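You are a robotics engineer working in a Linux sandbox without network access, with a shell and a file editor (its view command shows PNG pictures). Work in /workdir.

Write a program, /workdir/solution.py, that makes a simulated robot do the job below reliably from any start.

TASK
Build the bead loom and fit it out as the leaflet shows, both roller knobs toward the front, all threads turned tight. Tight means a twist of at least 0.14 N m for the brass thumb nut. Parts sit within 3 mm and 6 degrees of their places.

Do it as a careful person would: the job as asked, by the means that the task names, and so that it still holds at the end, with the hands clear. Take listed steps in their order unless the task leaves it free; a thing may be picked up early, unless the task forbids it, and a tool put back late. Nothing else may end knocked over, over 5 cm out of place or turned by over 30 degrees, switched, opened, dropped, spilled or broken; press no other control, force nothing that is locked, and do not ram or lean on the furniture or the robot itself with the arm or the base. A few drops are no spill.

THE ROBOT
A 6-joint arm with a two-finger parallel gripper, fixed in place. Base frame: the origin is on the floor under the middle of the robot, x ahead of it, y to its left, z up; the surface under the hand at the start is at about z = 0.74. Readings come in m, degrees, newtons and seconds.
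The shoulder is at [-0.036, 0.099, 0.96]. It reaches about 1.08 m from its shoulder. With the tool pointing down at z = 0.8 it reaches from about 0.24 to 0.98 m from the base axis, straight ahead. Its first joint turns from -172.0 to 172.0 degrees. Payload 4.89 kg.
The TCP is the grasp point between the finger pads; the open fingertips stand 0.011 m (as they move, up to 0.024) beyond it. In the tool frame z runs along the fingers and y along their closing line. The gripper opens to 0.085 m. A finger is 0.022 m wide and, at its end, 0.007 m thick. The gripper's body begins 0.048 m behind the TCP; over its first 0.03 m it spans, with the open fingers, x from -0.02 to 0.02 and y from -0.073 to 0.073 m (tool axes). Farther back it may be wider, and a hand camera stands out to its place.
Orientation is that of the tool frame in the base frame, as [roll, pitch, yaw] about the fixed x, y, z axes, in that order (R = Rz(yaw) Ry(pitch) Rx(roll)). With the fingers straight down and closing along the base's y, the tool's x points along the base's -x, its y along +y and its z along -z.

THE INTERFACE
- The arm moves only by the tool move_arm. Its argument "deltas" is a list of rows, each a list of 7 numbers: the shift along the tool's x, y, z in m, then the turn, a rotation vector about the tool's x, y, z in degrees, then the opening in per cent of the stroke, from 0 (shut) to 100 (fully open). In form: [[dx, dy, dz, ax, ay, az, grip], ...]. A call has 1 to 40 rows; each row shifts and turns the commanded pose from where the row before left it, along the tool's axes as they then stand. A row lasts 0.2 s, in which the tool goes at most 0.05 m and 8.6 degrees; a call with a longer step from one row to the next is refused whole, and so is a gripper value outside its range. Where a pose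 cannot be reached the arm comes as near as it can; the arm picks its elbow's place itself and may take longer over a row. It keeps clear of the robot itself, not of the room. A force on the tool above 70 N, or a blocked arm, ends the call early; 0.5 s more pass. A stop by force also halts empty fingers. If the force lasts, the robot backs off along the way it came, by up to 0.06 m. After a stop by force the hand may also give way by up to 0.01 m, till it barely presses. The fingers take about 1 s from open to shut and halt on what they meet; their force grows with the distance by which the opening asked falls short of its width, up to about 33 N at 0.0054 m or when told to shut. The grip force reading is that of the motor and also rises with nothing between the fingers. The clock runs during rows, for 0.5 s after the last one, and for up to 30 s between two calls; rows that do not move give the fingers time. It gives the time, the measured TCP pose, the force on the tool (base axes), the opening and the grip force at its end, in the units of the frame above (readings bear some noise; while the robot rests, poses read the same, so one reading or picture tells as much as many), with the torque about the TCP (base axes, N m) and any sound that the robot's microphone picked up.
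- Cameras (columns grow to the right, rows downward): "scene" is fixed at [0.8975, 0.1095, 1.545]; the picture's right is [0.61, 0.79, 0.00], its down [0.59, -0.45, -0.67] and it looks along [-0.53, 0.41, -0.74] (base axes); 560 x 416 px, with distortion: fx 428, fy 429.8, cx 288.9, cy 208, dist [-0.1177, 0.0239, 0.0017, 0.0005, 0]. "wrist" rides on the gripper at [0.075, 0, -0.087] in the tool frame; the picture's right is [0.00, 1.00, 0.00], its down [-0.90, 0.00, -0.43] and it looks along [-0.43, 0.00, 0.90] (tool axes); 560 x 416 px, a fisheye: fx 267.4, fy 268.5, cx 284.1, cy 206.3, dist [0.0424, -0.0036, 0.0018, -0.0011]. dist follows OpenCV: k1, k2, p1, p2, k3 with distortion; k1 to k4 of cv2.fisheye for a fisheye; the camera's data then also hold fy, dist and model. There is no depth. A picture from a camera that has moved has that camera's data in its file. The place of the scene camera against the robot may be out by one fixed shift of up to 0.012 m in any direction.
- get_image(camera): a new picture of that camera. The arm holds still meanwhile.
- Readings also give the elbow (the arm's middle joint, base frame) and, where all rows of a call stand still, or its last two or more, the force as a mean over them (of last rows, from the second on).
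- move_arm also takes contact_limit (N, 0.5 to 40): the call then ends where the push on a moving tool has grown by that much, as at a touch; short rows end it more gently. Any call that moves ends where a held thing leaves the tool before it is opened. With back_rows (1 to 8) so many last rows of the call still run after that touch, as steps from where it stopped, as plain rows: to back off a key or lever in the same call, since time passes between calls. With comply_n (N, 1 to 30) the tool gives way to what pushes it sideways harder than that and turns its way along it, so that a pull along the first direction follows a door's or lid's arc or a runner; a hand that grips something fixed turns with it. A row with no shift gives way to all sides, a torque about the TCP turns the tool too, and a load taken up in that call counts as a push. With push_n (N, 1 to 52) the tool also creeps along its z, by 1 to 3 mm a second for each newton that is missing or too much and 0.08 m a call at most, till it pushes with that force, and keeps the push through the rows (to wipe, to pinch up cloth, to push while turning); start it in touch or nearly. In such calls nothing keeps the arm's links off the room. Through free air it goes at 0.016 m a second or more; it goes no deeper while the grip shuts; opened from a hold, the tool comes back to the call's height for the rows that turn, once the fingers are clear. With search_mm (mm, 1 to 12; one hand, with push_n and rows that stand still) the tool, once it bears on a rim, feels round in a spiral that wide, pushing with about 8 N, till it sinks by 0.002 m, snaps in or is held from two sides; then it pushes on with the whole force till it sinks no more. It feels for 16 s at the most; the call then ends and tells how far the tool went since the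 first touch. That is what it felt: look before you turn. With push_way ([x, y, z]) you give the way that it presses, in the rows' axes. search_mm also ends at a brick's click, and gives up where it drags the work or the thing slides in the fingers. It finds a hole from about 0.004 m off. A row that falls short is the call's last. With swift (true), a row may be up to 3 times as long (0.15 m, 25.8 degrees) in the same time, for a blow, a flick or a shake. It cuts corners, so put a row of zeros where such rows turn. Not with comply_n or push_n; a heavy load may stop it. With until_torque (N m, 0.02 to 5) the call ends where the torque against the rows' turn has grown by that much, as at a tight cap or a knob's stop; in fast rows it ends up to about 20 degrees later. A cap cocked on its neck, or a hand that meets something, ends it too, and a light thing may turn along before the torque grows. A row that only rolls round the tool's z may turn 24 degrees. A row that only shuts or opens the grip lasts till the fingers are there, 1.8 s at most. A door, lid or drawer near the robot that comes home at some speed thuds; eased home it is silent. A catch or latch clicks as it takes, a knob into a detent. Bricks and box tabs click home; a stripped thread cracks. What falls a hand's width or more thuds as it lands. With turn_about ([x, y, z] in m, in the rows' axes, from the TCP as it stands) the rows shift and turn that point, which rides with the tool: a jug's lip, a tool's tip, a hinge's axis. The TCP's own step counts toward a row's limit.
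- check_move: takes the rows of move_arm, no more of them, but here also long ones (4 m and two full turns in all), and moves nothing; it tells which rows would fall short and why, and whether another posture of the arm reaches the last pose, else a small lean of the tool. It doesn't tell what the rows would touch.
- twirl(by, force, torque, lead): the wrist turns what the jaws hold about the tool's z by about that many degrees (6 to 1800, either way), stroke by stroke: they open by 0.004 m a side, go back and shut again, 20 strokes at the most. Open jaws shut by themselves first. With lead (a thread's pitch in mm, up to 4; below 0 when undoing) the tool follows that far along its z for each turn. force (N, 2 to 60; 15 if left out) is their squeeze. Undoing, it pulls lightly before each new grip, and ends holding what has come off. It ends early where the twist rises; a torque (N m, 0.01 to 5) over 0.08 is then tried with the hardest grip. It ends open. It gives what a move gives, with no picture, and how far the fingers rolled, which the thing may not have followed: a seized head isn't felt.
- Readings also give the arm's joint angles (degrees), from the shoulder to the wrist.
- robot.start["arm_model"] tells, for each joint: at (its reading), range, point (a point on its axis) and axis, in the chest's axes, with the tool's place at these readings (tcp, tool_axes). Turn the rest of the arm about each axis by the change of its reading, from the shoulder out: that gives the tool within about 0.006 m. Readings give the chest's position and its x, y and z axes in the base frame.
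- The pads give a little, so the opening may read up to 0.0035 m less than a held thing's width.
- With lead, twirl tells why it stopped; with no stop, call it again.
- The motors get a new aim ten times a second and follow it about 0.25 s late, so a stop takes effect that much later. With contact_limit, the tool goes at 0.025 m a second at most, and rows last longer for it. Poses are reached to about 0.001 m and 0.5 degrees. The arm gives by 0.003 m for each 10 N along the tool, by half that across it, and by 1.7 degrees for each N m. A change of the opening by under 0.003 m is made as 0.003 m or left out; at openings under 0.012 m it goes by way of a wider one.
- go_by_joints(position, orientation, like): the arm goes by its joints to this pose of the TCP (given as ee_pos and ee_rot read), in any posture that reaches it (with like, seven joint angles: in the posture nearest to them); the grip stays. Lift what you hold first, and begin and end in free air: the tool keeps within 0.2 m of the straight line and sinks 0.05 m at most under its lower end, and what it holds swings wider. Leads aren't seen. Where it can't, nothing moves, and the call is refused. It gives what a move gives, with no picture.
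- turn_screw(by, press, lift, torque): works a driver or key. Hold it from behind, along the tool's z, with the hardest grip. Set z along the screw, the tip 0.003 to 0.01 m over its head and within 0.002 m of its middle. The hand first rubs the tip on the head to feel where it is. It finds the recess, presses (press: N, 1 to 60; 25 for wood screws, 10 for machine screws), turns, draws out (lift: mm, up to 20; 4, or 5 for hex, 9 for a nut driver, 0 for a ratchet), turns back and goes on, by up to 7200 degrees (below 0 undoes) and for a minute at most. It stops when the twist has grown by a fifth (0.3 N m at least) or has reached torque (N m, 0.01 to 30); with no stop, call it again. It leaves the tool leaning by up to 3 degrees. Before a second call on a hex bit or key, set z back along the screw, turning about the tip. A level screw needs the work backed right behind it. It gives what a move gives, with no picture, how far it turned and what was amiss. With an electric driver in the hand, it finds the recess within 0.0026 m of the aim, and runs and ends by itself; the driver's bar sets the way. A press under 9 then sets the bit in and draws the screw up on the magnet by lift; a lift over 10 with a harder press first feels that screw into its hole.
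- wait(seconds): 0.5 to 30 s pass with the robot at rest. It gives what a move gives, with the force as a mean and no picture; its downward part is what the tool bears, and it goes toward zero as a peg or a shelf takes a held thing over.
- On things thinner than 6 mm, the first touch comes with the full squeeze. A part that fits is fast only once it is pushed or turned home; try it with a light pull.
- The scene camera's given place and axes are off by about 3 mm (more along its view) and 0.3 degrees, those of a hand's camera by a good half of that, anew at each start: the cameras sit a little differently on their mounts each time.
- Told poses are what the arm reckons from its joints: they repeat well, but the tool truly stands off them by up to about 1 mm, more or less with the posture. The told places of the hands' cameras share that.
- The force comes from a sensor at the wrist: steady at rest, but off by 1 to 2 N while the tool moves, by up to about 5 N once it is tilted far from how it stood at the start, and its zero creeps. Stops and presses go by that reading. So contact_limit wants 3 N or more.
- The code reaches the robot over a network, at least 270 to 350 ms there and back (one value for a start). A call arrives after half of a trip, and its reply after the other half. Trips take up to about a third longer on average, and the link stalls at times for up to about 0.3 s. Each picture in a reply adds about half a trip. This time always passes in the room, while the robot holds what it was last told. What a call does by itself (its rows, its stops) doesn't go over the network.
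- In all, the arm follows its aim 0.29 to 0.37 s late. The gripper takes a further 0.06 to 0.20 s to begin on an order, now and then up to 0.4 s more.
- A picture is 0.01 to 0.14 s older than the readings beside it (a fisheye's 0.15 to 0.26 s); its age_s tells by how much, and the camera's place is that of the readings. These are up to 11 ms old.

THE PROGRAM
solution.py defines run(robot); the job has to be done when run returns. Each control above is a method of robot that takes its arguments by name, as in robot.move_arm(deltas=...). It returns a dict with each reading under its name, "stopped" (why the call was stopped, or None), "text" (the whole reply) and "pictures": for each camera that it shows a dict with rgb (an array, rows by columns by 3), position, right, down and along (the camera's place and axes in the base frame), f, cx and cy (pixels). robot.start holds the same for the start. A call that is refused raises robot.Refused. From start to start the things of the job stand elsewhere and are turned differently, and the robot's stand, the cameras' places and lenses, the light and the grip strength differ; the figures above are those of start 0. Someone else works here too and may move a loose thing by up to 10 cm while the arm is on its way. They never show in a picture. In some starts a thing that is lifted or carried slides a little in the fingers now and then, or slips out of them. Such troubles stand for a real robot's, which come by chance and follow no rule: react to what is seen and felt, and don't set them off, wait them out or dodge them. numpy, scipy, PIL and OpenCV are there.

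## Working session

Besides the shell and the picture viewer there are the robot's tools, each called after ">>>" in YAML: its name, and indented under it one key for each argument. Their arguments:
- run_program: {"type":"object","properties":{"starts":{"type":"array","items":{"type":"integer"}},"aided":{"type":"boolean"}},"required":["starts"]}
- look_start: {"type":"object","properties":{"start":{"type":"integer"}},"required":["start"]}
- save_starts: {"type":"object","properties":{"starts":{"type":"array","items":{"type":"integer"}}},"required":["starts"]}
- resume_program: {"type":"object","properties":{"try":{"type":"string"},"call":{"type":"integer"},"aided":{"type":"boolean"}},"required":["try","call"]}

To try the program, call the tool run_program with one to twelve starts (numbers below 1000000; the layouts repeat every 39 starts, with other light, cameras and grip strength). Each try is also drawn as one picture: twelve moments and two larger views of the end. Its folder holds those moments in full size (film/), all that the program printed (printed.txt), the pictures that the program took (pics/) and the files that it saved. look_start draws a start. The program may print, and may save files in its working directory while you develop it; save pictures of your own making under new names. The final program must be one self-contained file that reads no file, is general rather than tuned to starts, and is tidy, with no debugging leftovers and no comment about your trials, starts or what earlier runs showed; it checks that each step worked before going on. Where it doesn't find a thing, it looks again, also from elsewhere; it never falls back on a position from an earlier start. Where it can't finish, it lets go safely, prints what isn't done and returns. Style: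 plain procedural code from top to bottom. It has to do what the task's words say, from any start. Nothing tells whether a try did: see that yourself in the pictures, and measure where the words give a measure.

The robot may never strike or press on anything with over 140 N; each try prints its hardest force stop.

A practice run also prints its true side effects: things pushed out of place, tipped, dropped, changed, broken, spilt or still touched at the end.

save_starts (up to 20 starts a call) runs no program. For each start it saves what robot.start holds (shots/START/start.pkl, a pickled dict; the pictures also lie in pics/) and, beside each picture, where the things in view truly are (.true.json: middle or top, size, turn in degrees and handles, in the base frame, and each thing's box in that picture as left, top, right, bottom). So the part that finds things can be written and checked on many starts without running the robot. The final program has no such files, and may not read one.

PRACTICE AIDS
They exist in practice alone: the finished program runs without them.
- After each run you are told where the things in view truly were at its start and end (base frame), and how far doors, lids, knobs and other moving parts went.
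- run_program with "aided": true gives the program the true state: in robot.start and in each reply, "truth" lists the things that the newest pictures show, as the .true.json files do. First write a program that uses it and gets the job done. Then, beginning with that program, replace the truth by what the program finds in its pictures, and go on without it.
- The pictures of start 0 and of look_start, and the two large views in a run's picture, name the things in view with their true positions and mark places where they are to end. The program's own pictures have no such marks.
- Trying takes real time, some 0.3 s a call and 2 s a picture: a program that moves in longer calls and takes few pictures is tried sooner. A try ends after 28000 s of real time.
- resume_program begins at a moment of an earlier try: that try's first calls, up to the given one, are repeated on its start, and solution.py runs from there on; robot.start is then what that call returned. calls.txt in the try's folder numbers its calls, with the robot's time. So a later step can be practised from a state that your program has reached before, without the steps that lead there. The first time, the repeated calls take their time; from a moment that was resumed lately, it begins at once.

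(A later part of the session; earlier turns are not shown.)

```bash
cd /workdir && cat src/cam.py
```

```text
# ---------------------------------------------------------------- pictures

MOUNT = pose((0.075, 0, -0.088), Rotation.from_euler("xyz", (-25.5, 0, 90), degrees=True).as_matrix())
CANVAS, CANVAS_FOCUS = 640, 250
SURE = 0.3
WIDE, NARROW = (11, 9, 8, 7, 6, 5, 4, 3, 2, 2, 1.5), (4, 3, 3, 2, 2, 1.5)
LOOSE = np.array([0.02, 0.02, 0.01, 0.3, 0.3, 0.5])
LEVEL = np.array([0.02, 0.02, 0.0005, 0.002, 0.002, 0.5])

world = Record(things=[], mount_error=np.eye(4), tall=np.zeros((0, 3)), deadline=np.inf, failed_grips=[], failed_spots=[])


def project(view, points):
    """Pixel places, in the fisheye picture, of points given in the base frame."""
    q = (points - view.pose[:3, 3]) @ view.pose[:3, :3]
    r = np.hypot(q[..., 0], q[..., 1]) + 1e-12
    t = np.arctan2(r, q[..., 2])
    s, k = np.minimum(t * t, 3), view.dist
    scale = t * (1 + s * (k[0] + s * (k[1] + s * (k[2] + s * k[3])))) / r
    return q[..., :2] * scale[..., None] * view.focus + view.centre


def sample(image, pixels):
    """Bilinear values of an image at an array of pixel places; zero outside it."""
    count = pixels.size // 2
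    grid = np.zeros((count // 256 + 1, 256, 2), np.float32)
    grid.reshape(-1, 2)[:count] = pixels.reshape(-1, 2)
    values = cv2.remap(image, grid, None, cv2.INTER_LINEAR).reshape(-1, *image.shape[2:])
    return values[:count].reshape(pixels.shape[:-1] + image.shape[2:])


def in_sight(view, points):
    return sample(view.free, project(view, points)) > 254


def as_view(picture, gap):
    """A white-balanced picture with its camera, and a mask of what the hand leaves free."""
    axes = np.transpose([picture["right"], picture["down"], picture["along"]])
    told = pose(picture["position"], Rotation.from_matrix(axes).as_matrix())
    view = Record(told=told, pose=told @ world.mount_error, tool=told @ inverse(MOUNT), maps=None,
                  dist=picture["dist"], focus=np.array([picture["f"], picture["fy"]]),
                  centre=np.array([picture["cx"], picture["cy"]]))
    image = cv2.GaussianBlur(picture["rgb"].astype(np.float32), (0, 0), 0.7) + 4
    view.grey = np.log(picture["rgb"].mean(2).astype(np.float32) + 10)
    view.free = np.zeros(image.shape[:2], np.uint8)
    cv2.circle(view.free, view.centre.astype(int), int(1.08 * view.focus[0]), 255, -1)
    view.free[:3] = view.free[-3:] = view.free[:, :3] = view.free[:, -3:] = 0
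    grid = np.array(list(itertools.product((0, 0.5, 1), repeat=3)))
    for low, high in hand_blocks(gap):
        hull = cv2.convexHull(project(view, carry(view.tool, low + grid * (high - low))).astype(np.int32))
        cv2.fillConvexPoly(view.free, hull, 0)
    view.free = cv2.erode(view.free, np.ones((7, 7)))
    some = np.log(image[::4, ::4][view.free[::4, ::4] > 0])
    grey = some[np.ptp(some, axis=1) <= max(0.2, np.percentile(np.ptp(some, axis=1), 15))]
    white = np.median(grey[grey[:, 1] >= np.median(grey[:, 1])], 0)
    view.image = image * np.exp(np.log(180) - white).astype(np.float32)
    return view


def likeness(rgb, colour):
    """How well pixels match a colour of the palette (or one colour each), from 0 to 1."""
    logs = np.log(rgb + 1e-3)
    a, b = logs[..., 0] - logs[..., 1], logs[..., 2] - logs[..., 1]
    hue, width, low, high, bright = PALETTE[colour].T
    off = (np.degrees(np.arctan2(b, a)) - hue + 180) % 360 - 180
    level = np.hypot(a, b)
    inside = np.minimum((level - low) / (0.5 * np.abs(low)), (high - level) / (0.4 * high))
    inside = np.minimum(inside, (bright - rgb[..., 1]) / 40)
    return np.exp(-0.5 * (off / width) ** 2) * np.clip(inside + 0.5, 0, 1)


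# ---------------------------------------------------------------- fitting a model to pictures

def unscreened(view, points, T, others):
    """Which points, of a thing at pose T, neither the hand nor the other things hide."""
    seen, eye = in_sight(view, points), view.pose[:3, 3]
    way, size = unit(eye - T[:3, 3]), np.linalg.norm(points - T[:3, 3], axis=1).max(initial=0)
    for other in others:
        shape, d = SHAPES[other.name], other.pose[:3, 3] - T[:3, 3]
        if other.name != "tray" and np.linalg.norm(d - max(d @ way, 0) * way) < size + shape.radius:
            back = inverse(other.pose)
            seen[seen] = ~screened(shape, carry(back, points[seen] + MM * way), carry(back, eye))
    return seen


def visible_edges(name, T, view, others):
    """The visible edge points and directions of a thing, in its own axes."""
    points, tangents = outline(SHAPES[name], carry(inverse(T), view.pose[:3, 3]))
    seen = unscreened(view, carry(T, points), T, others)
    return points[seen], tangents[seen]


def edge_offsets(view, points, tangents, reach):
    """Seek the picture's edges across the model's: offsets (px), contrasts, and px per metre."""
    pixels = project(view, points[:, None] + 1e-5 * np.vstack([0 * X, X, Y, Z]))
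    slopes = (pixels[:, 1:] - pixels[:, :1]) / 1e-5
    along = np.einsum("nk,nkj->nj", tangents, slopes)
    long_enough = np.linalg.norm(along, axis=1) > 0.3 * np.linalg.norm(slopes, axis=2).max(1)
    along = unit(along)
    across = along[:, ::-1] * [-1, 1]
    steps = np.arange(-reach - 1.5, reach + 1.6, 0.5)
    line = pixels[:, :1] + steps[:, None] * across[:, None]
    profile = sum(sample(view.image, line + k * along[:, None]) for k in (-1.5, 0, 1.5)) / 3
    change = profile[:, 4:] - profile[:, :-4]
    tint = change - change.mean(-1, keepdims=True)
    contrast = np.sqrt(np.mean(change ** 2 + 4 * tint ** 2, -1)) / (profile.mean((1, 2))[:, None] + 15)
    before, here, after, steps = contrast[:, :-2], contrast[:, 1:-1], contrast[:, 2:], steps[3:-3]
    merit = ((here >= before) & (here > after)) * np.minimum(here, 0.3) * np.exp(-1.4 * (steps / reach) ** 2)
    best = np.arange(len(points)), merit.argmax(1)
    bend = np.minimum(before[best] - 2 * here[best] + after[best], -1e-6)
    offsets = steps[best[1]] + np.clip(0.25 * (before[best] - after[best]) / bend, -0.25, 0.25)
    return offsets, here[best] * (merit[best] > 0) * long_enough, np.einsum("nkj,nj->nk", slopes, across)


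def firmness(name, contrast):
    """How surely a contrast marks an edge of this thing; bare metal stands out little."""
    faint = 0.02 if name == "comb" else 0.035
    return np.clip(contrast / faint - 1, 0, 2) / 2


def edge_equations(name, T, view, edges, reach):
    """Weighted linear equations that tie a small move of the thing to the edges seen."""
    points = carry(T, edges[0])
    offsets, contrast, slopes = edge_offsets(view, points, edges[1] @ T[:3, :3].T, reach)
    weights = np.sqrt(firmness(name, contrast) / (1 + (offsets / (0.35 * reach)) ** 2))
    return points, slopes * weights[:, None], offsets * weights


def fit(name, guess, views, others=(), give=LOOSE, reaches=WIDE, frame=None):
    """The pose near the guess that suits the pictures; `give` is the guess's doubt along and about a frame's axes."""
    frame = pose(guess[:3, 3]) if frame is None else frame
    into = np.kron(np.eye(2), frame[:3, :3].T)
    into[:3, 3:] = frame[:3, :3].T @ np.cross(frame[:3, 3] - guess[:3, 3], np.eye(3))
    prior = into.T @ np.diag(give ** -2.0) @ into
    T = guess
    for count, reach in enumerate(reaches):
        if count % 3 == 0:
            edges = [visible_edges(name, T, view, others) for view in views]
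        H, g = prior.copy(), prior @ difference(T, guess)
        for view, seen in zip(views, edges):
            if len(seen[0]):
                points, slopes, offsets = edge_equations(name, T, view, seen, reach)
                A = np.hstack([slopes, np.cross(points - T[:3, 3], slopes)])
                H, g = H + A.T @ A, g + A.T @ offsets
        T = nudged(T, np.linalg.solve(H, g))
    return T


def remount(error, views):
    world.mount_error = error
    for view in views:
        view.pose, view.maps = view.told @ error, None


def calibrate(things, views):
    """Fit the camera's place on the hand, together with the poses of level things that the views show."""
    prior = np.r_[[0.003] * 3, [0.004] * 3, np.tile(LEVEL * [1, 1, 0.1, 1, 1, 1], len(things))] ** -2.0
    for reach in (7, 6, 5, 4, 3, 3, 2, 2, 1.5, 1.5):
        H, g = np.diag(prior), np.zeros(len(prior))
        g[:6] = prior[:6] * difference(world.mount_error, np.eye(4))
        for (k, thing), view in itertools.product(enumerate(things, 1), views):
            edges = visible_edges(thing.name, thing.pose, view, ())
            if len(edges[0]):
                points, slopes, offsets = edge_equations(thing.name, thing.pose, view, edges, reach)
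                A, eye, axes = np.zeros((len(points), len(prior))), view.pose[:3, 3], view.told[:3, :3]
                A[:, :6] = -np.hstack([slopes @ axes, np.cross(points - eye, slopes) @ axes])
                A[:, 6 * k:6 * k + 6] = np.hstack([slopes, np.cross(points - thing.pose[:3, 3], slopes)])
                H, g = H + A.T @ A, g + A.T @ offsets
        steps = np.linalg.solve(H, g).reshape(-1, 6)
        remount(nudged(world.mount_error, steps[0]), views)
        for thing, step in zip(things, steps[1:]):
            thing.pose = nudged(thing.pose, step)


def support(name, T, views, others=()):
    """How well edges and colours bear out a thing at this pose, from 0 to 1."""
    edges, colours = [], []
    for view in views:
        points, tangents = visible_edges(name, T, view, others)
        if len(points):
            offsets, contrast, _ = edge_offsets(view, carry(T, points), tangents @ T[:3, :3].T, 2)
            edges += list(firmness(name, contrast) * np.exp(-0.5 * (offsets / 0.8) ** 2))
        points, wanted = facing(SHAPES[name], carry(inverse(T), view.pose[:3, 3]))
        seen = unscreened(view, carry(T, points), T, others)
        colours += list(likeness(sample(view.image, project(view, carry(T, points[seen]))), wanted[seen]))
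    return sum(edges) / (len(edges) + 12) * np.sqrt(sum(colours) / (len(colours) + 3))


def teeth(T, views):
    """How clearly a comb's teeth show along the edge that this pose takes for its top, from 0 to 1."""
    y, best = np.linspace(-0.022, 0.022, 89), 0
    waves = np.exp(2j * np.pi * y / TOOTH_PITCH * np.array([[1], [0.7], [0.8], [1.2]])) * np.hanning(len(y))
    for view in views:
        eye = carry(inverse(T), view.pose[:3, 3])
        for x, z in [(0.003 * np.sign(eye[0]), 0.0097)] + [(0, 0.011)] * int(eye[2] > 0.02):
            line = carry(T, np.c_[0 * y + x, y, 0 * y + z])
            if in_sight(view, line).all():
                grey = sample(view.grey, project(view, line))
                power = np.abs(waves @ (grey - grey.mean()) / len(y)) ** 2
                best = max(best, power[0] / (power[0] + 4 * power[1:].mean() + 0.002 ** 2))
    return best


def best_twin(name, T, views, others=()):
    """Of the poses with the same outline, the one whose details the pictures show."""
    if name == "comb":
        return max((T, T @ turn(Y, 180)), key=lambda P: teeth(P, views) + 0.01 * P[2, 2])
    twins = [T @ twin for twin in SHAPES[name].twins]
    if len(twins) == 1:
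        return T
    return max(twins, key=lambda P: support(name, P, views, others) + 0.005 * P[2, 2])


def best_views(views, place, count):
    """Near views of a place, from as different sides as there are."""
    spots = place + 0.02 * np.array([0 * X, X, -X, Y, -Y])
    left, chosen = [v for v in views if in_sight(v, spots).sum() >= 4], []

    def merit(view):
        way = view.pose[:3, 3] - place
        apart = min([angle(way, v.pose[:3, 3] - place) for v in chosen] + [35])
        return (apart + 5) / (way @ way)

    while left and len(chosen) < count:
        chosen.append(left.pop(int(np.argmax([merit(view) for view in left]))))
    return chosen


# ---------------------------------------------------------------- searching pictures for a model

def stripes(grey, period):
    """How strongly each pixel belongs to stripes of this period, from 0 to 1."""
    y, x = np.mgrid[-12:13, -12:13] / period
    strength = 0
    for a in np.arange(8) * np.pi / 8:
        along, across = x * np.cos(a) + y * np.sin(a), y * np.cos(a) - x * np.sin(a)
        window = np.exp(-0.5 * ((along / 1.5) ** 2 + (across / 0.6) ** 2))
        waves = [window / window.sum() * np.exp(2j * np.pi * rate * along) for rate in (1, 0.65)]
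        fine, coarse = (np.hypot(cv2.filter2D(grey, -1, w.real), cv2.filter2D(grey, -1, w.imag)) for w in waves)
        strength = np.maximum(strength, fine - coarse)
    return strength ** 2 / (strength ** 2 + max(0.005, 6 * np.percentile(strength, 90)) ** 2)


def overhead_pixels(view):
    """For each pixel of a camera in the same place that looks straight down, the view's pixel."""
    u = (np.arange(CANVAS) - CANVAS / 2) / CANVAS_FOCUS
    return project(view, view.pose[:3, 3] + np.stack(np.broadcast_arrays(u, u[:, None], -1), -1))


def overhead_maps(view):
    """The view as seen straight down: a map per colour, then maps of edges in 8 directions."""
    if view.maps is None:
        pixels = overhead_pixels(view)
        image, free = sample(view.image, pixels), sample(view.free, pixels) > 254
        small = cv2.GaussianBlur(view.image, (0, 0), 0.6)
        maps = [sample(likeness(small, colour), pixels) for colour in range(ANY)]
        rim = CANVAS // 5
        grey = cv2.remap(view.grey, pixels[rim:-rim, rim:-rim].astype(np.float32), None, cv2.INTER_CUBIC)
        maps[TOOTHED] *= np.pad(stripes(grey, TOOTH_PITCH * CANVAS_FOCUS / (view.pose[2, 3] - TABLE - 0.02)), rim)
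        image = cv2.GaussianBlur(image, (0, 0), 0.8)
        level = cv2.blur(image.mean(2), (7, 7)) + 15
        image = image + 1.2 * (image - image.mean(2, keepdims=True))
        gx, gy = (cv2.Sobel(image, cv2.CV_32F, k, 1 - k) / 4 for k in (1, 0))
        xx, xy, yy = (cv2.blur((a * b).mean(2), (3, 3)) / level ** 2 for a, b in ((gx, gx), (gx, gy), (gy, gy)))
        for a in np.arange(8) * np.pi / 8:
            across = xx * np.sin(a) ** 2 - xy * np.sin(2 * a) + yy * np.cos(a) ** 2
            edge = np.maximum(across - 3 * (xx + yy - across), 0)
            edge = cv2.dilate(edge / (edge + 0.06 ** 2), np.ones((3, 3)))
            maps.append(cv2.GaussianBlur(edge, (0, 0), 1.2))
        view.maps = np.array([np.where(free, 255 * m, 70).astype(np.uint8) for m in maps])
        view.maps[TOOTHED] *= free
    return view.maps


def template(shape, eye, count):
    """Edge points, their directions, face points and their colours, as seen from a direction."""
    key = tuple(np.round(6 * unit(eye)))
    if key not in shape.templates:
        eye = unit(key) * (0.2 + shape.radius)
        (points, tangents), (faces, colours) = outline(shape, eye), facing(shape, eye)
        if not len(faces):
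            faces, colours = shape.faces[:1], shape.colours[:1]
        a, b = (np.linspace(0, len(p) - 1, n).astype(int) for p, n in ((points, count), (faces, count // 2)))
        shape.templates[key] = points[a], tangents[a], faces[b], colours[b]
    return shape.templates[key]


def stances(name, up, period, levels):
    """Poses over the origin in which a thing rests, with this axis up, on surfaces at these heights."""
    shape, T = SHAPES[name], swing(up, Z)
    foot = carry(T, shape.points)[:, 2].min()
    turns = max(1, round(np.radians(period) * min(shape.radius, 0.1) / 0.008))
    return np.array([shift(z=level - foot) @ turn(Z, period * k / turns) @ T
                     for level in (levels if np.abs(up).max() > 0.99 else levels[:1]) for k in range(turns)])


def rate_stances(name, view, poses, places):
    """Edge and colour marks of each pose shifted to each place, in one view."""
    shape, eye = SHAPES[name], view.pose[:3, 3]
    count = 120 if shape.radius > 0.1 else 48
    rows = [template(shape, carry(inverse(T), eye - [*places.mean(0), 0]), count) for T in poses]
    points, tangents, faces, colours = (np.array(column) for column in zip(*rows))
    turned = poses[:, :3, :3].transpose(0, 2, 1)
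    points = np.hstack([points, faces]) @ turned + poses[:, None, :3, 3] - eye
    tangents, middle = tangents @ turned, points[:, :count] + [*places.mean(0), 0]
    flat = tangents[..., :2] - middle[..., :2] * tangents[..., 2:] / middle[..., 2:]
    ways = np.round(np.arctan2(flat[..., 1], flat[..., 0]) * 8 / np.pi).astype(int) % 8
    scale = (-CANVAS_FOCUS / points[..., 2:]).astype(np.float32)
    index = np.hstack([ANY + ways, colours])[..., None].astype(np.int32)
    for k in (1, 0):
        pixel = (points[..., k, None].astype(np.float32) + places[:, k].astype(np.float32)) * scale
        index = index * CANVAS + np.clip(pixel + (CANVAS / 2 + 0.5), 0, CANVAS - 1).astype(np.int32)
    values = overhead_maps(view).ravel()[index]
    return np.array([values[:, :count].mean(1), values[:, count:].mean(1)]) / 255


def guesses(name, rest, views, places, count, others):
    """The most promising rough poses of a thing resting in one way at these places, no two alike."""
    size, found, kept = SHAPES[name].radius, [], []
    tiles = np.floor(places / max(0.07, size)) @ [1, 1000]
    for tile in np.unique(tiles):
        here = places[tiles == tile]
        middle = np.array([*here.mean(0), TABLE + 0.02])
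        chosen = best_views(views, middle, 4)
        if chosen:
            poses = stances(name, *rest, levels_near(name, middle))
            edges, colours = np.mean([rate_stances(name, view, poses, here) for view in chosen], 0)
            marks = edges * np.sqrt(colours)
            found += [(marks[i, j], shift(*here[j]) @ poses[i])
                      for i in np.argsort(-marks.max(1))[:10] for j in np.argsort(-marks[i])[:6]]
    for _, T in sorted(found, key=lambda f: -f[0])[:60 * count]:
        near = [P for P in kept if distance(P, T) < 0.8 * size]
        if len(kept) < count and len(near) < 3 and not any(alike(name, P, T, 0.3 * size) for P in near):
            kept += [T] if name == "tray" or overlap(name, T, others) < 0.45 else []
    return kept


def alike(name, A, B, tolerance):
    """Whether a thing fills about the same space at two poses."""
    shape = SHAPES[name]
    if distance(A, B) > tolerance + 0.3 * shape.radius:
        return False
    return np.percentile(clearance(shape, carry(inverse(A) @ B, shape.edges[::3])), 90) < 0.4 * tolerance


def levels_near(name, place):
    """Heights of the surfaces near a place that a thing may lie on."""
    levels = [TABLE]
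    for thing in world.things:
        shape = SHAPES[thing.name]
        if thing.name in ("tray", "comb block", "bed") and name not in ("tray", "bed"):
            if depth_outside(shape.solids[0], carry(inverse(thing.pose), place)) < 0.06:
                top = thing.pose[2, 3] + shape.solids[0].at[2] + shape.solids[0].half[2]
                if min(abs(top - level) for level in levels) > 0.003:
                    levels.append(top)
    return levels


def coloured_places(name, views, places):
    """Those of the places that show the thing's main colour."""
    shape = SHAPES[name]
    colour = {"tray": FELT, "comb": TOOTHED}.get(name, shape.solids[0].colour)
    total, count = np.zeros(len(places)), np.zeros(len(places))
    for view in views:
        spots = np.c_[places, np.full(len(places), TABLE + 0.018)]
        way = spots - view.pose[:3, 3]
        pixels = way[:, :2] * -CANVAS_FOCUS / way[:, 2:] + CANVAS / 2
        maps = overhead_maps(view)
        width = int((0.05 if name in ("bridge", "tin") else 0.02) * CANVAS_FOCUS / -way[0, 2])
        patch = cv2.blur(maps[colour], (width, width))
        weight = in_sight(view, spots) * (np.abs(pixels - CANVAS / 2).max(1) < CANVAS / 2 - 20)
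        total, count = total + weight * sample(patch, pixels) / 255, count + weight
    least = {PINE: 0.45, FELT: 0.2, TOOTHED: 0.005, PINK: 0.02}.get(colour, 0.1)
    return places[total > least * np.maximum(count, 0.5)]


def overlap(name, T, others):
    """The share of a thing's core that would lie inside other things or the table; all, if it shares a comb's teeth."""
    shape = SHAPES[name]
    points = carry(T, shape.core)
    inside = points[:, 2] < TABLE - 0.001
    for other in others:
        if distance(T, other.pose) < shape.radius + SHAPES[other.name].radius:
            inside |= clearance(SHAPES[other.name], carry(inverse(other.pose), points)) < 0
            inside |= name == other.name == "comb" and distance(T @ shift(z=0.01), other.pose @ shift(z=0.01)) < 0.012
    return inside.mean()


def tidied(name, T):
    """The same look with the thing's z up if it has two like ends, and a round thing's x up."""
    if name in TWO_ENDED and T[2, 2] < 0:
        T = T @ turn(X, 180)
    return T @ turn(Z, bearing(T[2, :2])) if SHAPES[name].solids[0].round else T


def plausibility(name, T, others):
    """From 0 to 1: the less, the more a thing at this pose would float, or sink into the ground or other things."""
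    points = carry(T, SHAPES[name].points)
    afloat = points[:, 2].min() - max(levels_near(name, T[:3, 3])) - 0.004
    sunk = np.percentile(ground(points, ["tray"], -2 * MM) - points[:, 2], 97) - 0.0012
    return np.clip([1 - 4 * overlap(name, T, others), 1 - 20 * afloat, 1 - 250 * sunk], [0, 0.5, 0.5], 1).prod()


def examine(name, guess, views, others, reaches=WIDE):
    """Fit a rough pose freely and as lying level; give the likelier, as a thing with its score."""
    shape = SHAPES[name]
    views = best_views(views, guess[:3, 3], 5)
    if name in ("bed", "tray"):
        T = fit(name, guess, views, others, LEVEL * [1, 1, 0.2, 0.2, 0.2, 1], reaches)
        T = best_twin(name, T, views, others)
        return Record(name=name, pose=T, score=support(name, T, views, others))
    T = fit(name, guess, views, others, LOOSE, reaches)
    T = fit(name, best_twin(name, T, views, others), views, others, reaches=(3, 2, 1.5))
    score = support(name, T, views, others) * plausibility(name, T, others)
    k = np.abs(T[2, :3]).argmax()
    up = T[:3, k] * np.sign(T[2, k])
    if shape.solids[0].round and k < 2:
        up = unit(Z - T[2, 2] * T[:3, 2])
    if angle(up, Z) < 12:
        level = pose(T[:3, 3], swing(up, Z)[:3, :3] @ T[:3, :3])
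        level = fit(name, level, views, others, LEVEL * [1, 1, 6, 1, 1, 1], (3, 2, 1.5))
        drop = min(carry(level, shape.points)[:, 2].min() - np.array(levels_near(name, T[:3, 3])), key=abs)
        resting = -0.006 < drop < 0.0025
        if resting:
            level = fit(name, raised(level, -drop), views, others, LEVEL * [1, 1, 0.2, 1, 1, 1], (3, 2, 1.5))
        level_score = support(name, level, views, others) * plausibility(name, level, others)
        unpropped = resting and np.radians(angle(up, Z)) * shape.radius < 0.003
        if level_score > (0.7 if unpropped else 0.96) * score:
            T, score = level, (score + level_score) / 2
    score *= teeth(T, views) if name == "comb" else 1
    return Record(name=name, pose=tidied(name, T), score=score, studied=False, doubted=False)


def polish(thing, views, others):
    """The best fit of a thing when it is begun anew from poses near its own."""
    jitter = np.random.default_rng(0).normal(size=(6, 6)) * [0.0015, 0.0015, 0.002, 0.1, 0.1, 0.05]
    for step, reaches in zip(jitter, [WIDE, NARROW, NARROW] * 2):
        again = examine(thing.name, nudged(thing.pose, step), views, others, reaches)
        thing = again if again.score > thing.score else thing
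    return thing


def distinct(things):
    """The things, the surest first, without those that share their space with a surer one."""
    kept = []
    for thing in sorted(things, key=lambda t: -t.score):
        if thing.score > 0.05 and overlap(thing.name, thing.pose, kept) < 0.03:
            kept.append(thing)
    return kept


def search(name, views, places, count, others, effort=1):
    """Up to `count` things of this name at these places, the surest first."""
    places = coloured_places(name, views, places)
    for other in others:
        solid = SHAPES[other.name].solids[0]
        if other.name in ("bed", "comb block") and solid.colour == SHAPES[name].solids[0].colour:
            spots = carry(inverse(other.pose), np.c_[places, np.full(len(places), other.pose[2, 3])])
            places = places[np.any(np.abs(spots[:, :2]) > solid.half[:2] - 0.012, 1)]
    tried = [examine(name, T, views, others) for rest in SHAPES[name].rests
             for T in guesses(name, rest, views, places, effort * (2 + 3 * count), others)]
    tried = distinct(tried)[:count + 2]
    return distinct([t if name in BOARDS else polish(t, views, others) for t in tried])[:count]


def lattice(middle, radius, step):
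    u = np.arange(-radius, radius + step / 2, step)
    places = np.stack(np.meshgrid(u, u), -1).reshape(-1, 2)
    return middle[:2] + places[np.hypot(*places.T) <= radius]
```

```bash
cd /workdir && cat src/look.py src/grip.py
```

```text
# ---------------------------------------------------------------- looking round

def snap():
    """A view from where the hand is; its pose is also the finest reading of the tool's."""
    view = as_view(arm.robot.get_image(camera="wrist")["pictures"]["wrist"], arm.gap)
    arm.pose = view.tool
    record(view)  # dev
    return view


def look_from(tools):
    """Views from those of these tool poses that the arm can get to, the nearest first."""
    views, arm.grip = [], 100
    left = [(T, joints_for(T)) for T in tools if T is not None]
    while left:
        efforts = [np.linalg.norm((joints - arm.joints) * [3, 3, 3, 1, 1, 1]) for _, joints in left]
        try:
            travel(left.pop(int(np.argmin(efforts)))[0])
            views.append(snap())
        except Setback as setback:
            print("A view was left out:", setback)
    return views


def look_round(place, height, count):
    """Views from evenly spread sides, with the hand over a place."""
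    first = bearing(outward(pose(place))) + 90 / count
    return look_from([within_reach(upright(*place[:2], height, first + 360 * k / count)) for k in range(count)])


def look_over(places, height, times):
    """Views from this height that show each of the places (x, y, z) so often, from different sides."""
    step = max(0.03, np.ptp(places[:, :2], axis=0).max() / 16)
    spots = lattice((places.min(0) + places.max(0)) / 2, np.ptp(places[:, :2], axis=0).max() / 2 + 0.24, step)
    spots = spots[cdist(spots, places[:, :2]).min(1) < 0.24]
    tools = np.array([upright(0, 0, height, facing) for facing in range(0, 360, 30)])
    tools = np.vstack([shift(*spot) @ tools for spot in spots])
    leaning = [nudged(T, np.r_[0, 0, 0, 0.4 * np.cross(outward(T), Z)]) for T in tools if 0.9 < np.hypot(*T[:2, 3]) < 1.1]
    tools = np.vstack([tools, np.reshape(leaning, (-1, 4, 4))])
    eyes = tools @ MOUNT
    rays = places - eyes[:, None, :3, 3]
    local = unit(rays @ eyes[:, :3, :3])
    worth = in_sight(world.sample_view, carry(world.sample_view.pose, local)) * local[..., 2] * unit(rays)[..., 2] ** 2
    rays, wanted, chosen, points = unit(rays), np.full(len(places), 0.55 * times), [], obstacles()
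    gains = np.minimum(worth, wanted).sum(1)
    while gains.max() > 0.02 * len(places) * min(1, 100 / len(places)):
        best = gains.argmax()
        if posture(tools[best]) is None or hand_room(tools[best], STROKE, points) < 0.015:
            gains[best] = worth[best] = 0
            continue
        chosen.append(tools[best])
        wanted = np.maximum(wanted - np.minimum(worth[best], 0.6), 0)
        apart = np.linalg.norm(rays - rays[best], axis=2) / 0.6
        worth = worth * np.where(worth[best] > 0, np.minimum(apart, 1), 1)
        gains = np.minimum(worth, wanted).sum(1)
    return look_from(chosen)


def raised_points(views):
    """Points well above the table, from features that two of the views share."""
    sift, features, points = cv2.SIFT_create(contrastThreshold=0.02), [], []
    for view in views:
        pixels = overhead_pixels(view)
        grey = np.clip(sample(view.image[..., 1], pixels), 0, 255).astype(np.uint8)
        keys, codes = sift.detectAndCompute(grey, cv2.erode(sample(view.free, pixels), np.ones((9, 9))))
        rays = unit(np.c_[(np.array([k.pt for k in keys]) - CANVAS / 2) / CANVAS_FOCUS, -np.ones(len(keys))])
        features.append((view.pose[:3, 3], rays, codes))
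    for (p, rays_p, codes_p), (q, rays_q, codes_q) in itertools.combinations(features, 2):
        for match, second in cv2.BFMatcher().knnMatch(codes_p, codes_q, k=2):
            a, b = rays_p[match.queryIdx], rays_q[match.trainIdx]
            if match.distance < 0.8 * second.distance and angle(a, b) > 4:
                s, t, miss = np.linalg.solve(np.c_[a, -b, unit(np.cross(a, b))], q - p)
                if abs(miss) < 0.003 and TABLE + 0.025 < (p + s * a)[2] < 1.1:
                    points.append(p + s * a)
    points = np.reshape(points, (-1, 3))
    return points[np.sum(cdist(points, points) < 0.03, 1) > 4]


def leaflet_sheet(points):
    """Points all over the standing A3 leaflet, with a margin, given some of its features; or None."""
    points = points[points[:, 2] > TABLE + 0.05]
    best = points[:0]
    for a, b, c in np.random.default_rng(0).choice(points, (500, 3)) if len(points) else []:
        normal = unit(np.cross(b - a, c - a))
        on = points[np.abs((points - a) @ normal) < 0.006]
        if 0.1 < abs(normal[2]) < 0.8 and len(on) > len(best):
            best = on
    if len(best) < 25 or np.ptp(best[:, 2]) < 0.08:
        return None
    middle = best.mean(0)
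    normal = np.linalg.svd(best - middle, full_matrices=False)[2][2]
    normal *= np.sign(normal[2])
    along = unit(np.cross(Z, normal))
    up = np.cross(normal, along)
    left, right = np.percentile((best - middle) @ along, [1, 99])
    foot = middle + up * (TABLE - middle[2]) / up[2] + 0.008 * normal
    return np.array([foot + u * along + v * up for v in np.arange(0, 0.32, 0.012)
                     for u in np.arange(min(left, right - 0.42) - 0.01, max(right, left + 0.42) + 0.02, 0.012)])


def find_bed():
    """Find the bed from high up, first where the hand is and then from elsewhere."""
    views = []
    for place in [arm.pose[:3, 3]] + [carry(turn(Z, b), 0.6 * X) for b in (40, -20, 90, -60)]:
        views += look_round(place, HIGH, 3)
        world.sample_view = views[0]
        for bed in search("bed", views, lattice(0 * X, 1.0, 0.008), 2, []):
            calibrate([bed], views)
            bed = examine("bed", bed.pose, views, [])
            log("bed", round(bed.score, 2), bed.pose[:3, 3])  # dev
            if bed.score > 0.45:
                return bed, views
            remount(np.eye(4), views)
    raise Setback("the bed was not found")


def outline_table():
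    """Mark what is surely table top, and what is surely free of walls."""
    corners = np.vstack([carry(t.pose, SHAPES[t.name].edges) for t in world.things if t.name in BOARDS])
    world.table = cv2.convexHull(corners[:, :2].astype(np.float32))
    world.fence = cv2.convexHull(np.vstack([corners, 0 * X])[:, :2].astype(np.float32))


def survey_table():
    """Find bed, trays and leaflet, and learn how the camera sits on the hand."""
    bed, views = find_bed()
    world.things, world.bed, place = [bed], bed, bed.pose[:3, 3]
    for away in (0.0, 0.12, -0.12):
        views += look_round(place + away * outward(bed.pose), HIGH, 6)
        bed.pose = search("bed", views[-6:], lattice(place, 0.12, 0.008), 1, [])[0].pose
        calibrate([bed], views[-6:])
        remount(world.mount_error, views)
        trays = [t for t in search("tray", views, lattice(place, 0.55, 0.008), 2, [bed]) if t.score > 0.25]
        raised = raised_points(views)
        sheet = leaflet_sheet(raised)
        log("trays", [round(t.score, 2) for t in trays], "raised", len(raised), sheet is None or len(sheet))  # dev
        if len(trays) == 2 and sheet is not None:
            break
    else:
        raise Setback("the trays or the leaflet were not found")
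    world.things += trays
    world.tall = sheet
    world.raised = raised  # dev
    outline_table()
    near = look_round(bed.pose[:3, 3], 0.91, 5)
    calibrate([bed], views[-6:] + near)
    bed.pose = examine("bed", bed.pose, near, []).pose
    log("mount", difference(np.eye(4), world.mount_error) * 1e3, bed.pose[:3, 3], bearing(bed.pose[:3, 0]))  # dev
    return near


def work_area(margin, step):
    """Places on the table within a margin of the bed and the trays, short of the leaflet."""
    places = lattice(world.bed.pose[:3, 3], 0.6 + margin, step)
    spots = np.c_[places, np.full(len(places), TABLE + 0.015)]
    boards = [depth_outside(SHAPES[t.name].solids[0], carry(inverse(t.pose), spots))
              for t in world.things if t.name in BOARDS]
    spots = spots[np.min(boards, 0) < margin]
    return spots[cKDTree(world.tall[:, :2]).query(spots[:, :2])[0] > 0.012]


# ---------------------------------------------------------------- planning grasps

def pinch(closing, width, across, at=(0, 0, 0)):
    """Two opposite faces of a part: a frame between them with y across, their distance and half sizes."""
    return pose(np.array(at) * MM) @ swing(Y, closing), width * MM, np.array(across) * MM / 2


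def round_pinches(width, length, middle=0):
    return [(shift(z=middle * MM) @ turn(Z, a), width * MM, np.array([4, length]) * MM / 2) for a in range(0, 180, 15)]


PINCHES = {
    "cheek": [pinch(Y, 18, (57, 63)), pinch(X, 57, (18, 63)), pinch(Z, 63, (57, 18))],
    "bridge": [pinch(X, 20, (64, 12), (-16.5, 0, 0)), pinch(Z, 12, (20, 64), (-16.5, 0, 0))]
              + [pinch(Y, 17.5, (32, 12), (10, y, 0)) for y in (-42.25, 42.25)]
              + [pinch(X, 53, (17.5, 12), (0, y, 0)) for y in (-42.25, 42.25)],
    "comb": [pinch(X, 6, (48, 22)), pinch(Y, 48, (6, 22)), pinch(Z, 22, (6, 48))],
    "roller": round_pinches(24, 54, -5),
    "tin": round_pinches(45.5, 26),
    "needle case": round_pinches(14.5, 60),
    "red spool": round_pinches(26, 36),
    "blue spool": round_pinches(26, 36),
    "nut": round_pinches(22, 10, 2),
}
PAD = np.array([(x, 0, -z) for x in np.arange(-10.5, 11) for z in np.arange(0.5, 26)]) * MM
PAD_WORTH = np.minimum(np.minimum(0.011 - np.abs(PAD[:, 0]), -PAD[:, 2]) / 0.003, 1)
OFFSETS = np.array([0, -4, 4, -8, 8, -12, 12, -18, 18]) * MM
TIP_SPARE, RELEASE, APPROACH, HOVER = 0.0015, 0.004, 0.04, 0.008


def grasps(thing, goal, place):
    """Ways to grip a thing where it lies and hold it at a goal; in a seat (`place`) the tool stands straight.

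    Each is (merit, the tool's pose in the thing's axes, the width gripped); the best come first.
    """
    found, depths, straight = [], np.arange(0.003, 0.0245, 0.0005), place is not None
    floor = carry(goal, SHAPES[thing.name].points)[:, 2].min() + (place.sunk if straight else 0)
    for (frame, width, half), pitch, side in itertools.product(PINCHES[thing.name], range(0, 360, 15), (0, 180)):
        A = frame @ turn(Y, pitch) @ turn(Z, side)
        here, there = thing.pose @ A, goal @ A
        leans = np.array([angle(here[:3, 2], -Z), angle(there[:3, 2], -Z)])
        if leans.max() > 68 or abs(here[2, 1]) > 0.45 or abs(there[2, 1]) > 0.3:
            continue
        if straight and (leans[1] > 2 or width > 0.046):
            continue
        to_face = inverse(frame) @ A
        entry = np.abs(to_face[[0, 2], 2]) @ half
        tip = np.array([(x, y * (width / 2 + d), 0) for x in (-0.011, 0.011) for y in (-1, 1) for d in (0, 0.012)])
        for offset in OFFSETS[np.abs(OFFSETS) < (half[0] / 3 if straight else 1)]:
            tips = np.c_[0 * depths + offset, 0 * depths, depths - entry]
            corners = carry(here, tips[:, None] + tip)
            spare = np.minimum(corners[..., 2] - ground(corners), carry(there, tips[:, None] + tip)[..., 2] - floor)
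            for end in tips[np.cumprod(spare.min(1) > (TIP_SPARE if straight else TIP_SPARE / 2)) > 0][::-4][:5]:
                pad = carry(to_face, PAD + end)
                touch = PAD_WORTH * np.all(np.abs(pad[:, [0, 2]]) < half, 1)
                if touch.sum() > 6:
                    lever = np.linalg.norm(carry(frame, touch @ pad / touch.sum())[:2])
                    merit = np.log(min(touch.sum(), 300)) - lever / 0.025 - width / 0.1 - np.sum((leans / 60) ** 2) \
                        - 3 * abs(here[2, 1]) - 3 * abs(there[2, 1]) - abs(offset) / 0.1
                    found.append((merit, A @ pose(end - fingertip(width) * Z), width))
    return sorted(found, key=lambda f: -f[0])


def backed_off(T, length):
    """A tool pose drawn back as nearly upward as the fingers can slide along what they straddle."""
    return pose(length * unit(Z - T[2, 1] * T[:3, 1])) @ T


def room_to_work(T, width, slack, rise, points):
    """The hand's room at a pose, open and shut, if the arm can reach it from above; else none."""
    joints = posture(T) if hand_room(T, width, points[:0]) > TIP_SPARE / 3 else None
    above = None if joints is None else posture(backed_off(T, rise))
    if above is None or abs(joints[5] - above[5]) > 1:
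        return -1
    stages = [(T, width)] + [(backed_off(T, length), width + 2 * slack) for length in (0, 0.02)]
    beside = min(room(P, hand_blocks(gap), points, False) for P, gap in stages)
    return min(beside, room(T, WRIST_BLOCKS, points) - 0.005)


def plan_transfer(thing, goals, place=None, sequel=None):
    """The best way to take a thing to one of these goals, which differ only in place and heading.

    place: the seat that the goals are in, if any.
    sequel: a test that the thing must pass once it is at the goal.
    """
    points, own = obstacles(thing), carry(thing.pose, SHAPES[thing.name].points)
    rise = max(APPROACH, place.ledges[0] + HOVER if place else 0)
    best, failures, verdicts = None, 0, {}
    for merit, grasp, width in grasps(thing, goals[0], place) if goals else []:
        if best and merit < best.merit + 0.05 or failures > 25 or time.process_time() > world.deadline:
            break
        T = thing.pose @ grasp
        merit -= 1.5 * sum(distance(T, P) < 0.01 and abs(T[:3, 1] @ P[:3, 1]) > 0.95 for P in world.failed_grips)
        options = [(merit - cost - max(0, 0.005 - space) / 0.004, slack) for slack, cost in ((0.007, 0), (0.004, 0.25))
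                   for space in [room_to_work(T, width, slack, APPROACH, points)] if space > 0.0015]
        if not options or room(T, hand_blocks(width + 0.004), own, False) < MM:
            continue
        merit, slack = max(options)
        failures += 1
        for rank, goal in enumerate(goals):
            if best and merit - 0.002 * rank < best.merit + 0.05 or time.process_time() > world.deadline:
                break
            space = room_to_work(goal @ grasp, width, RELEASE, rise, points) if verdicts.get(rank, True) else 0
            total = merit - 0.002 * rank - max(0, 0.005 - space) / 0.004
            if space > 0.0015 and (not best or total > best.merit):
                if rank not in verdicts:
                    verdicts[rank] = not sequel or supposing(thing, goal, sequel)
                if verdicts[rank]:
                    best = Record(merit=total, grasp=grasp, width=width, slack=slack, goal=goal)
    return best


def supposing(thing, T, test):
    """The outcome of a test on a thing, supposing that it lay at this pose."""
    actual, thing.pose = thing.pose, T
    outcome = bool(test(thing))
    thing.pose = actual
    return outcome


def resting_places(thing, up):
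    """Poses, with this axis up, on free and level places of the table or a tray; the handiest first."""
    T = swing(up, Z)
    body = carry(T, SHAPES[thing.name].edges)
    spots = work_area(0.12, 0.012)
    spots = spots[[cv2.pointPolygonTest(world.table, tuple(s[:2]), True) > 0.015 for s in spots]]
    spots[:, 2] = ground(spots)
    points = obstacles(thing)
    tree = cKDTree(points[points[:, 2] > TABLE + 0.0095, :2])
    reach = np.linalg.norm(spots[:, :2] - arm.pivots[0][:2], axis=1)
    merit = np.minimum(tree.query(spots[:, :2])[0], 0.08) - 0.3 * np.maximum(np.abs(reach - 0.56) - 0.12, 0) \
        - 0.02 * np.linalg.norm(spots - thing.pose[:3, 3], axis=1)
    chosen, goals = [], []
    for spot in spots[np.argsort(-merit)]:
        if len(chosen) < 8 and spot[2] < TABLE + 0.012 and all(np.linalg.norm(spot - s) > 0.035 for s in chosen):
            count = len(goals)
            for heading in range(0, 360, 20):
                P = pose(spot - body[:, 2].min() * Z) @ turn(Z, heading)
                rim = carry(P, body[::3] + 0.007 * unit(body[::3] * [1, 1, 0]))
                if np.all(np.abs(ground(rim) - spot[2]) < MM) and tree.query(rim[:, :2])[0].min() > 0.006:
                    goals.append(P @ T)
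            chosen += [spot] * (len(goals) > count)
    return goals


def plan_set_down(thing, ups, sequel=None):
    """The best way to put a thing on a free place with one of these axes up, the first if it can be."""
    for up in ups:
        plan = plan_transfer(thing, resting_places(thing, up), sequel=sequel)
        if plan:
            return plan
    return None
```

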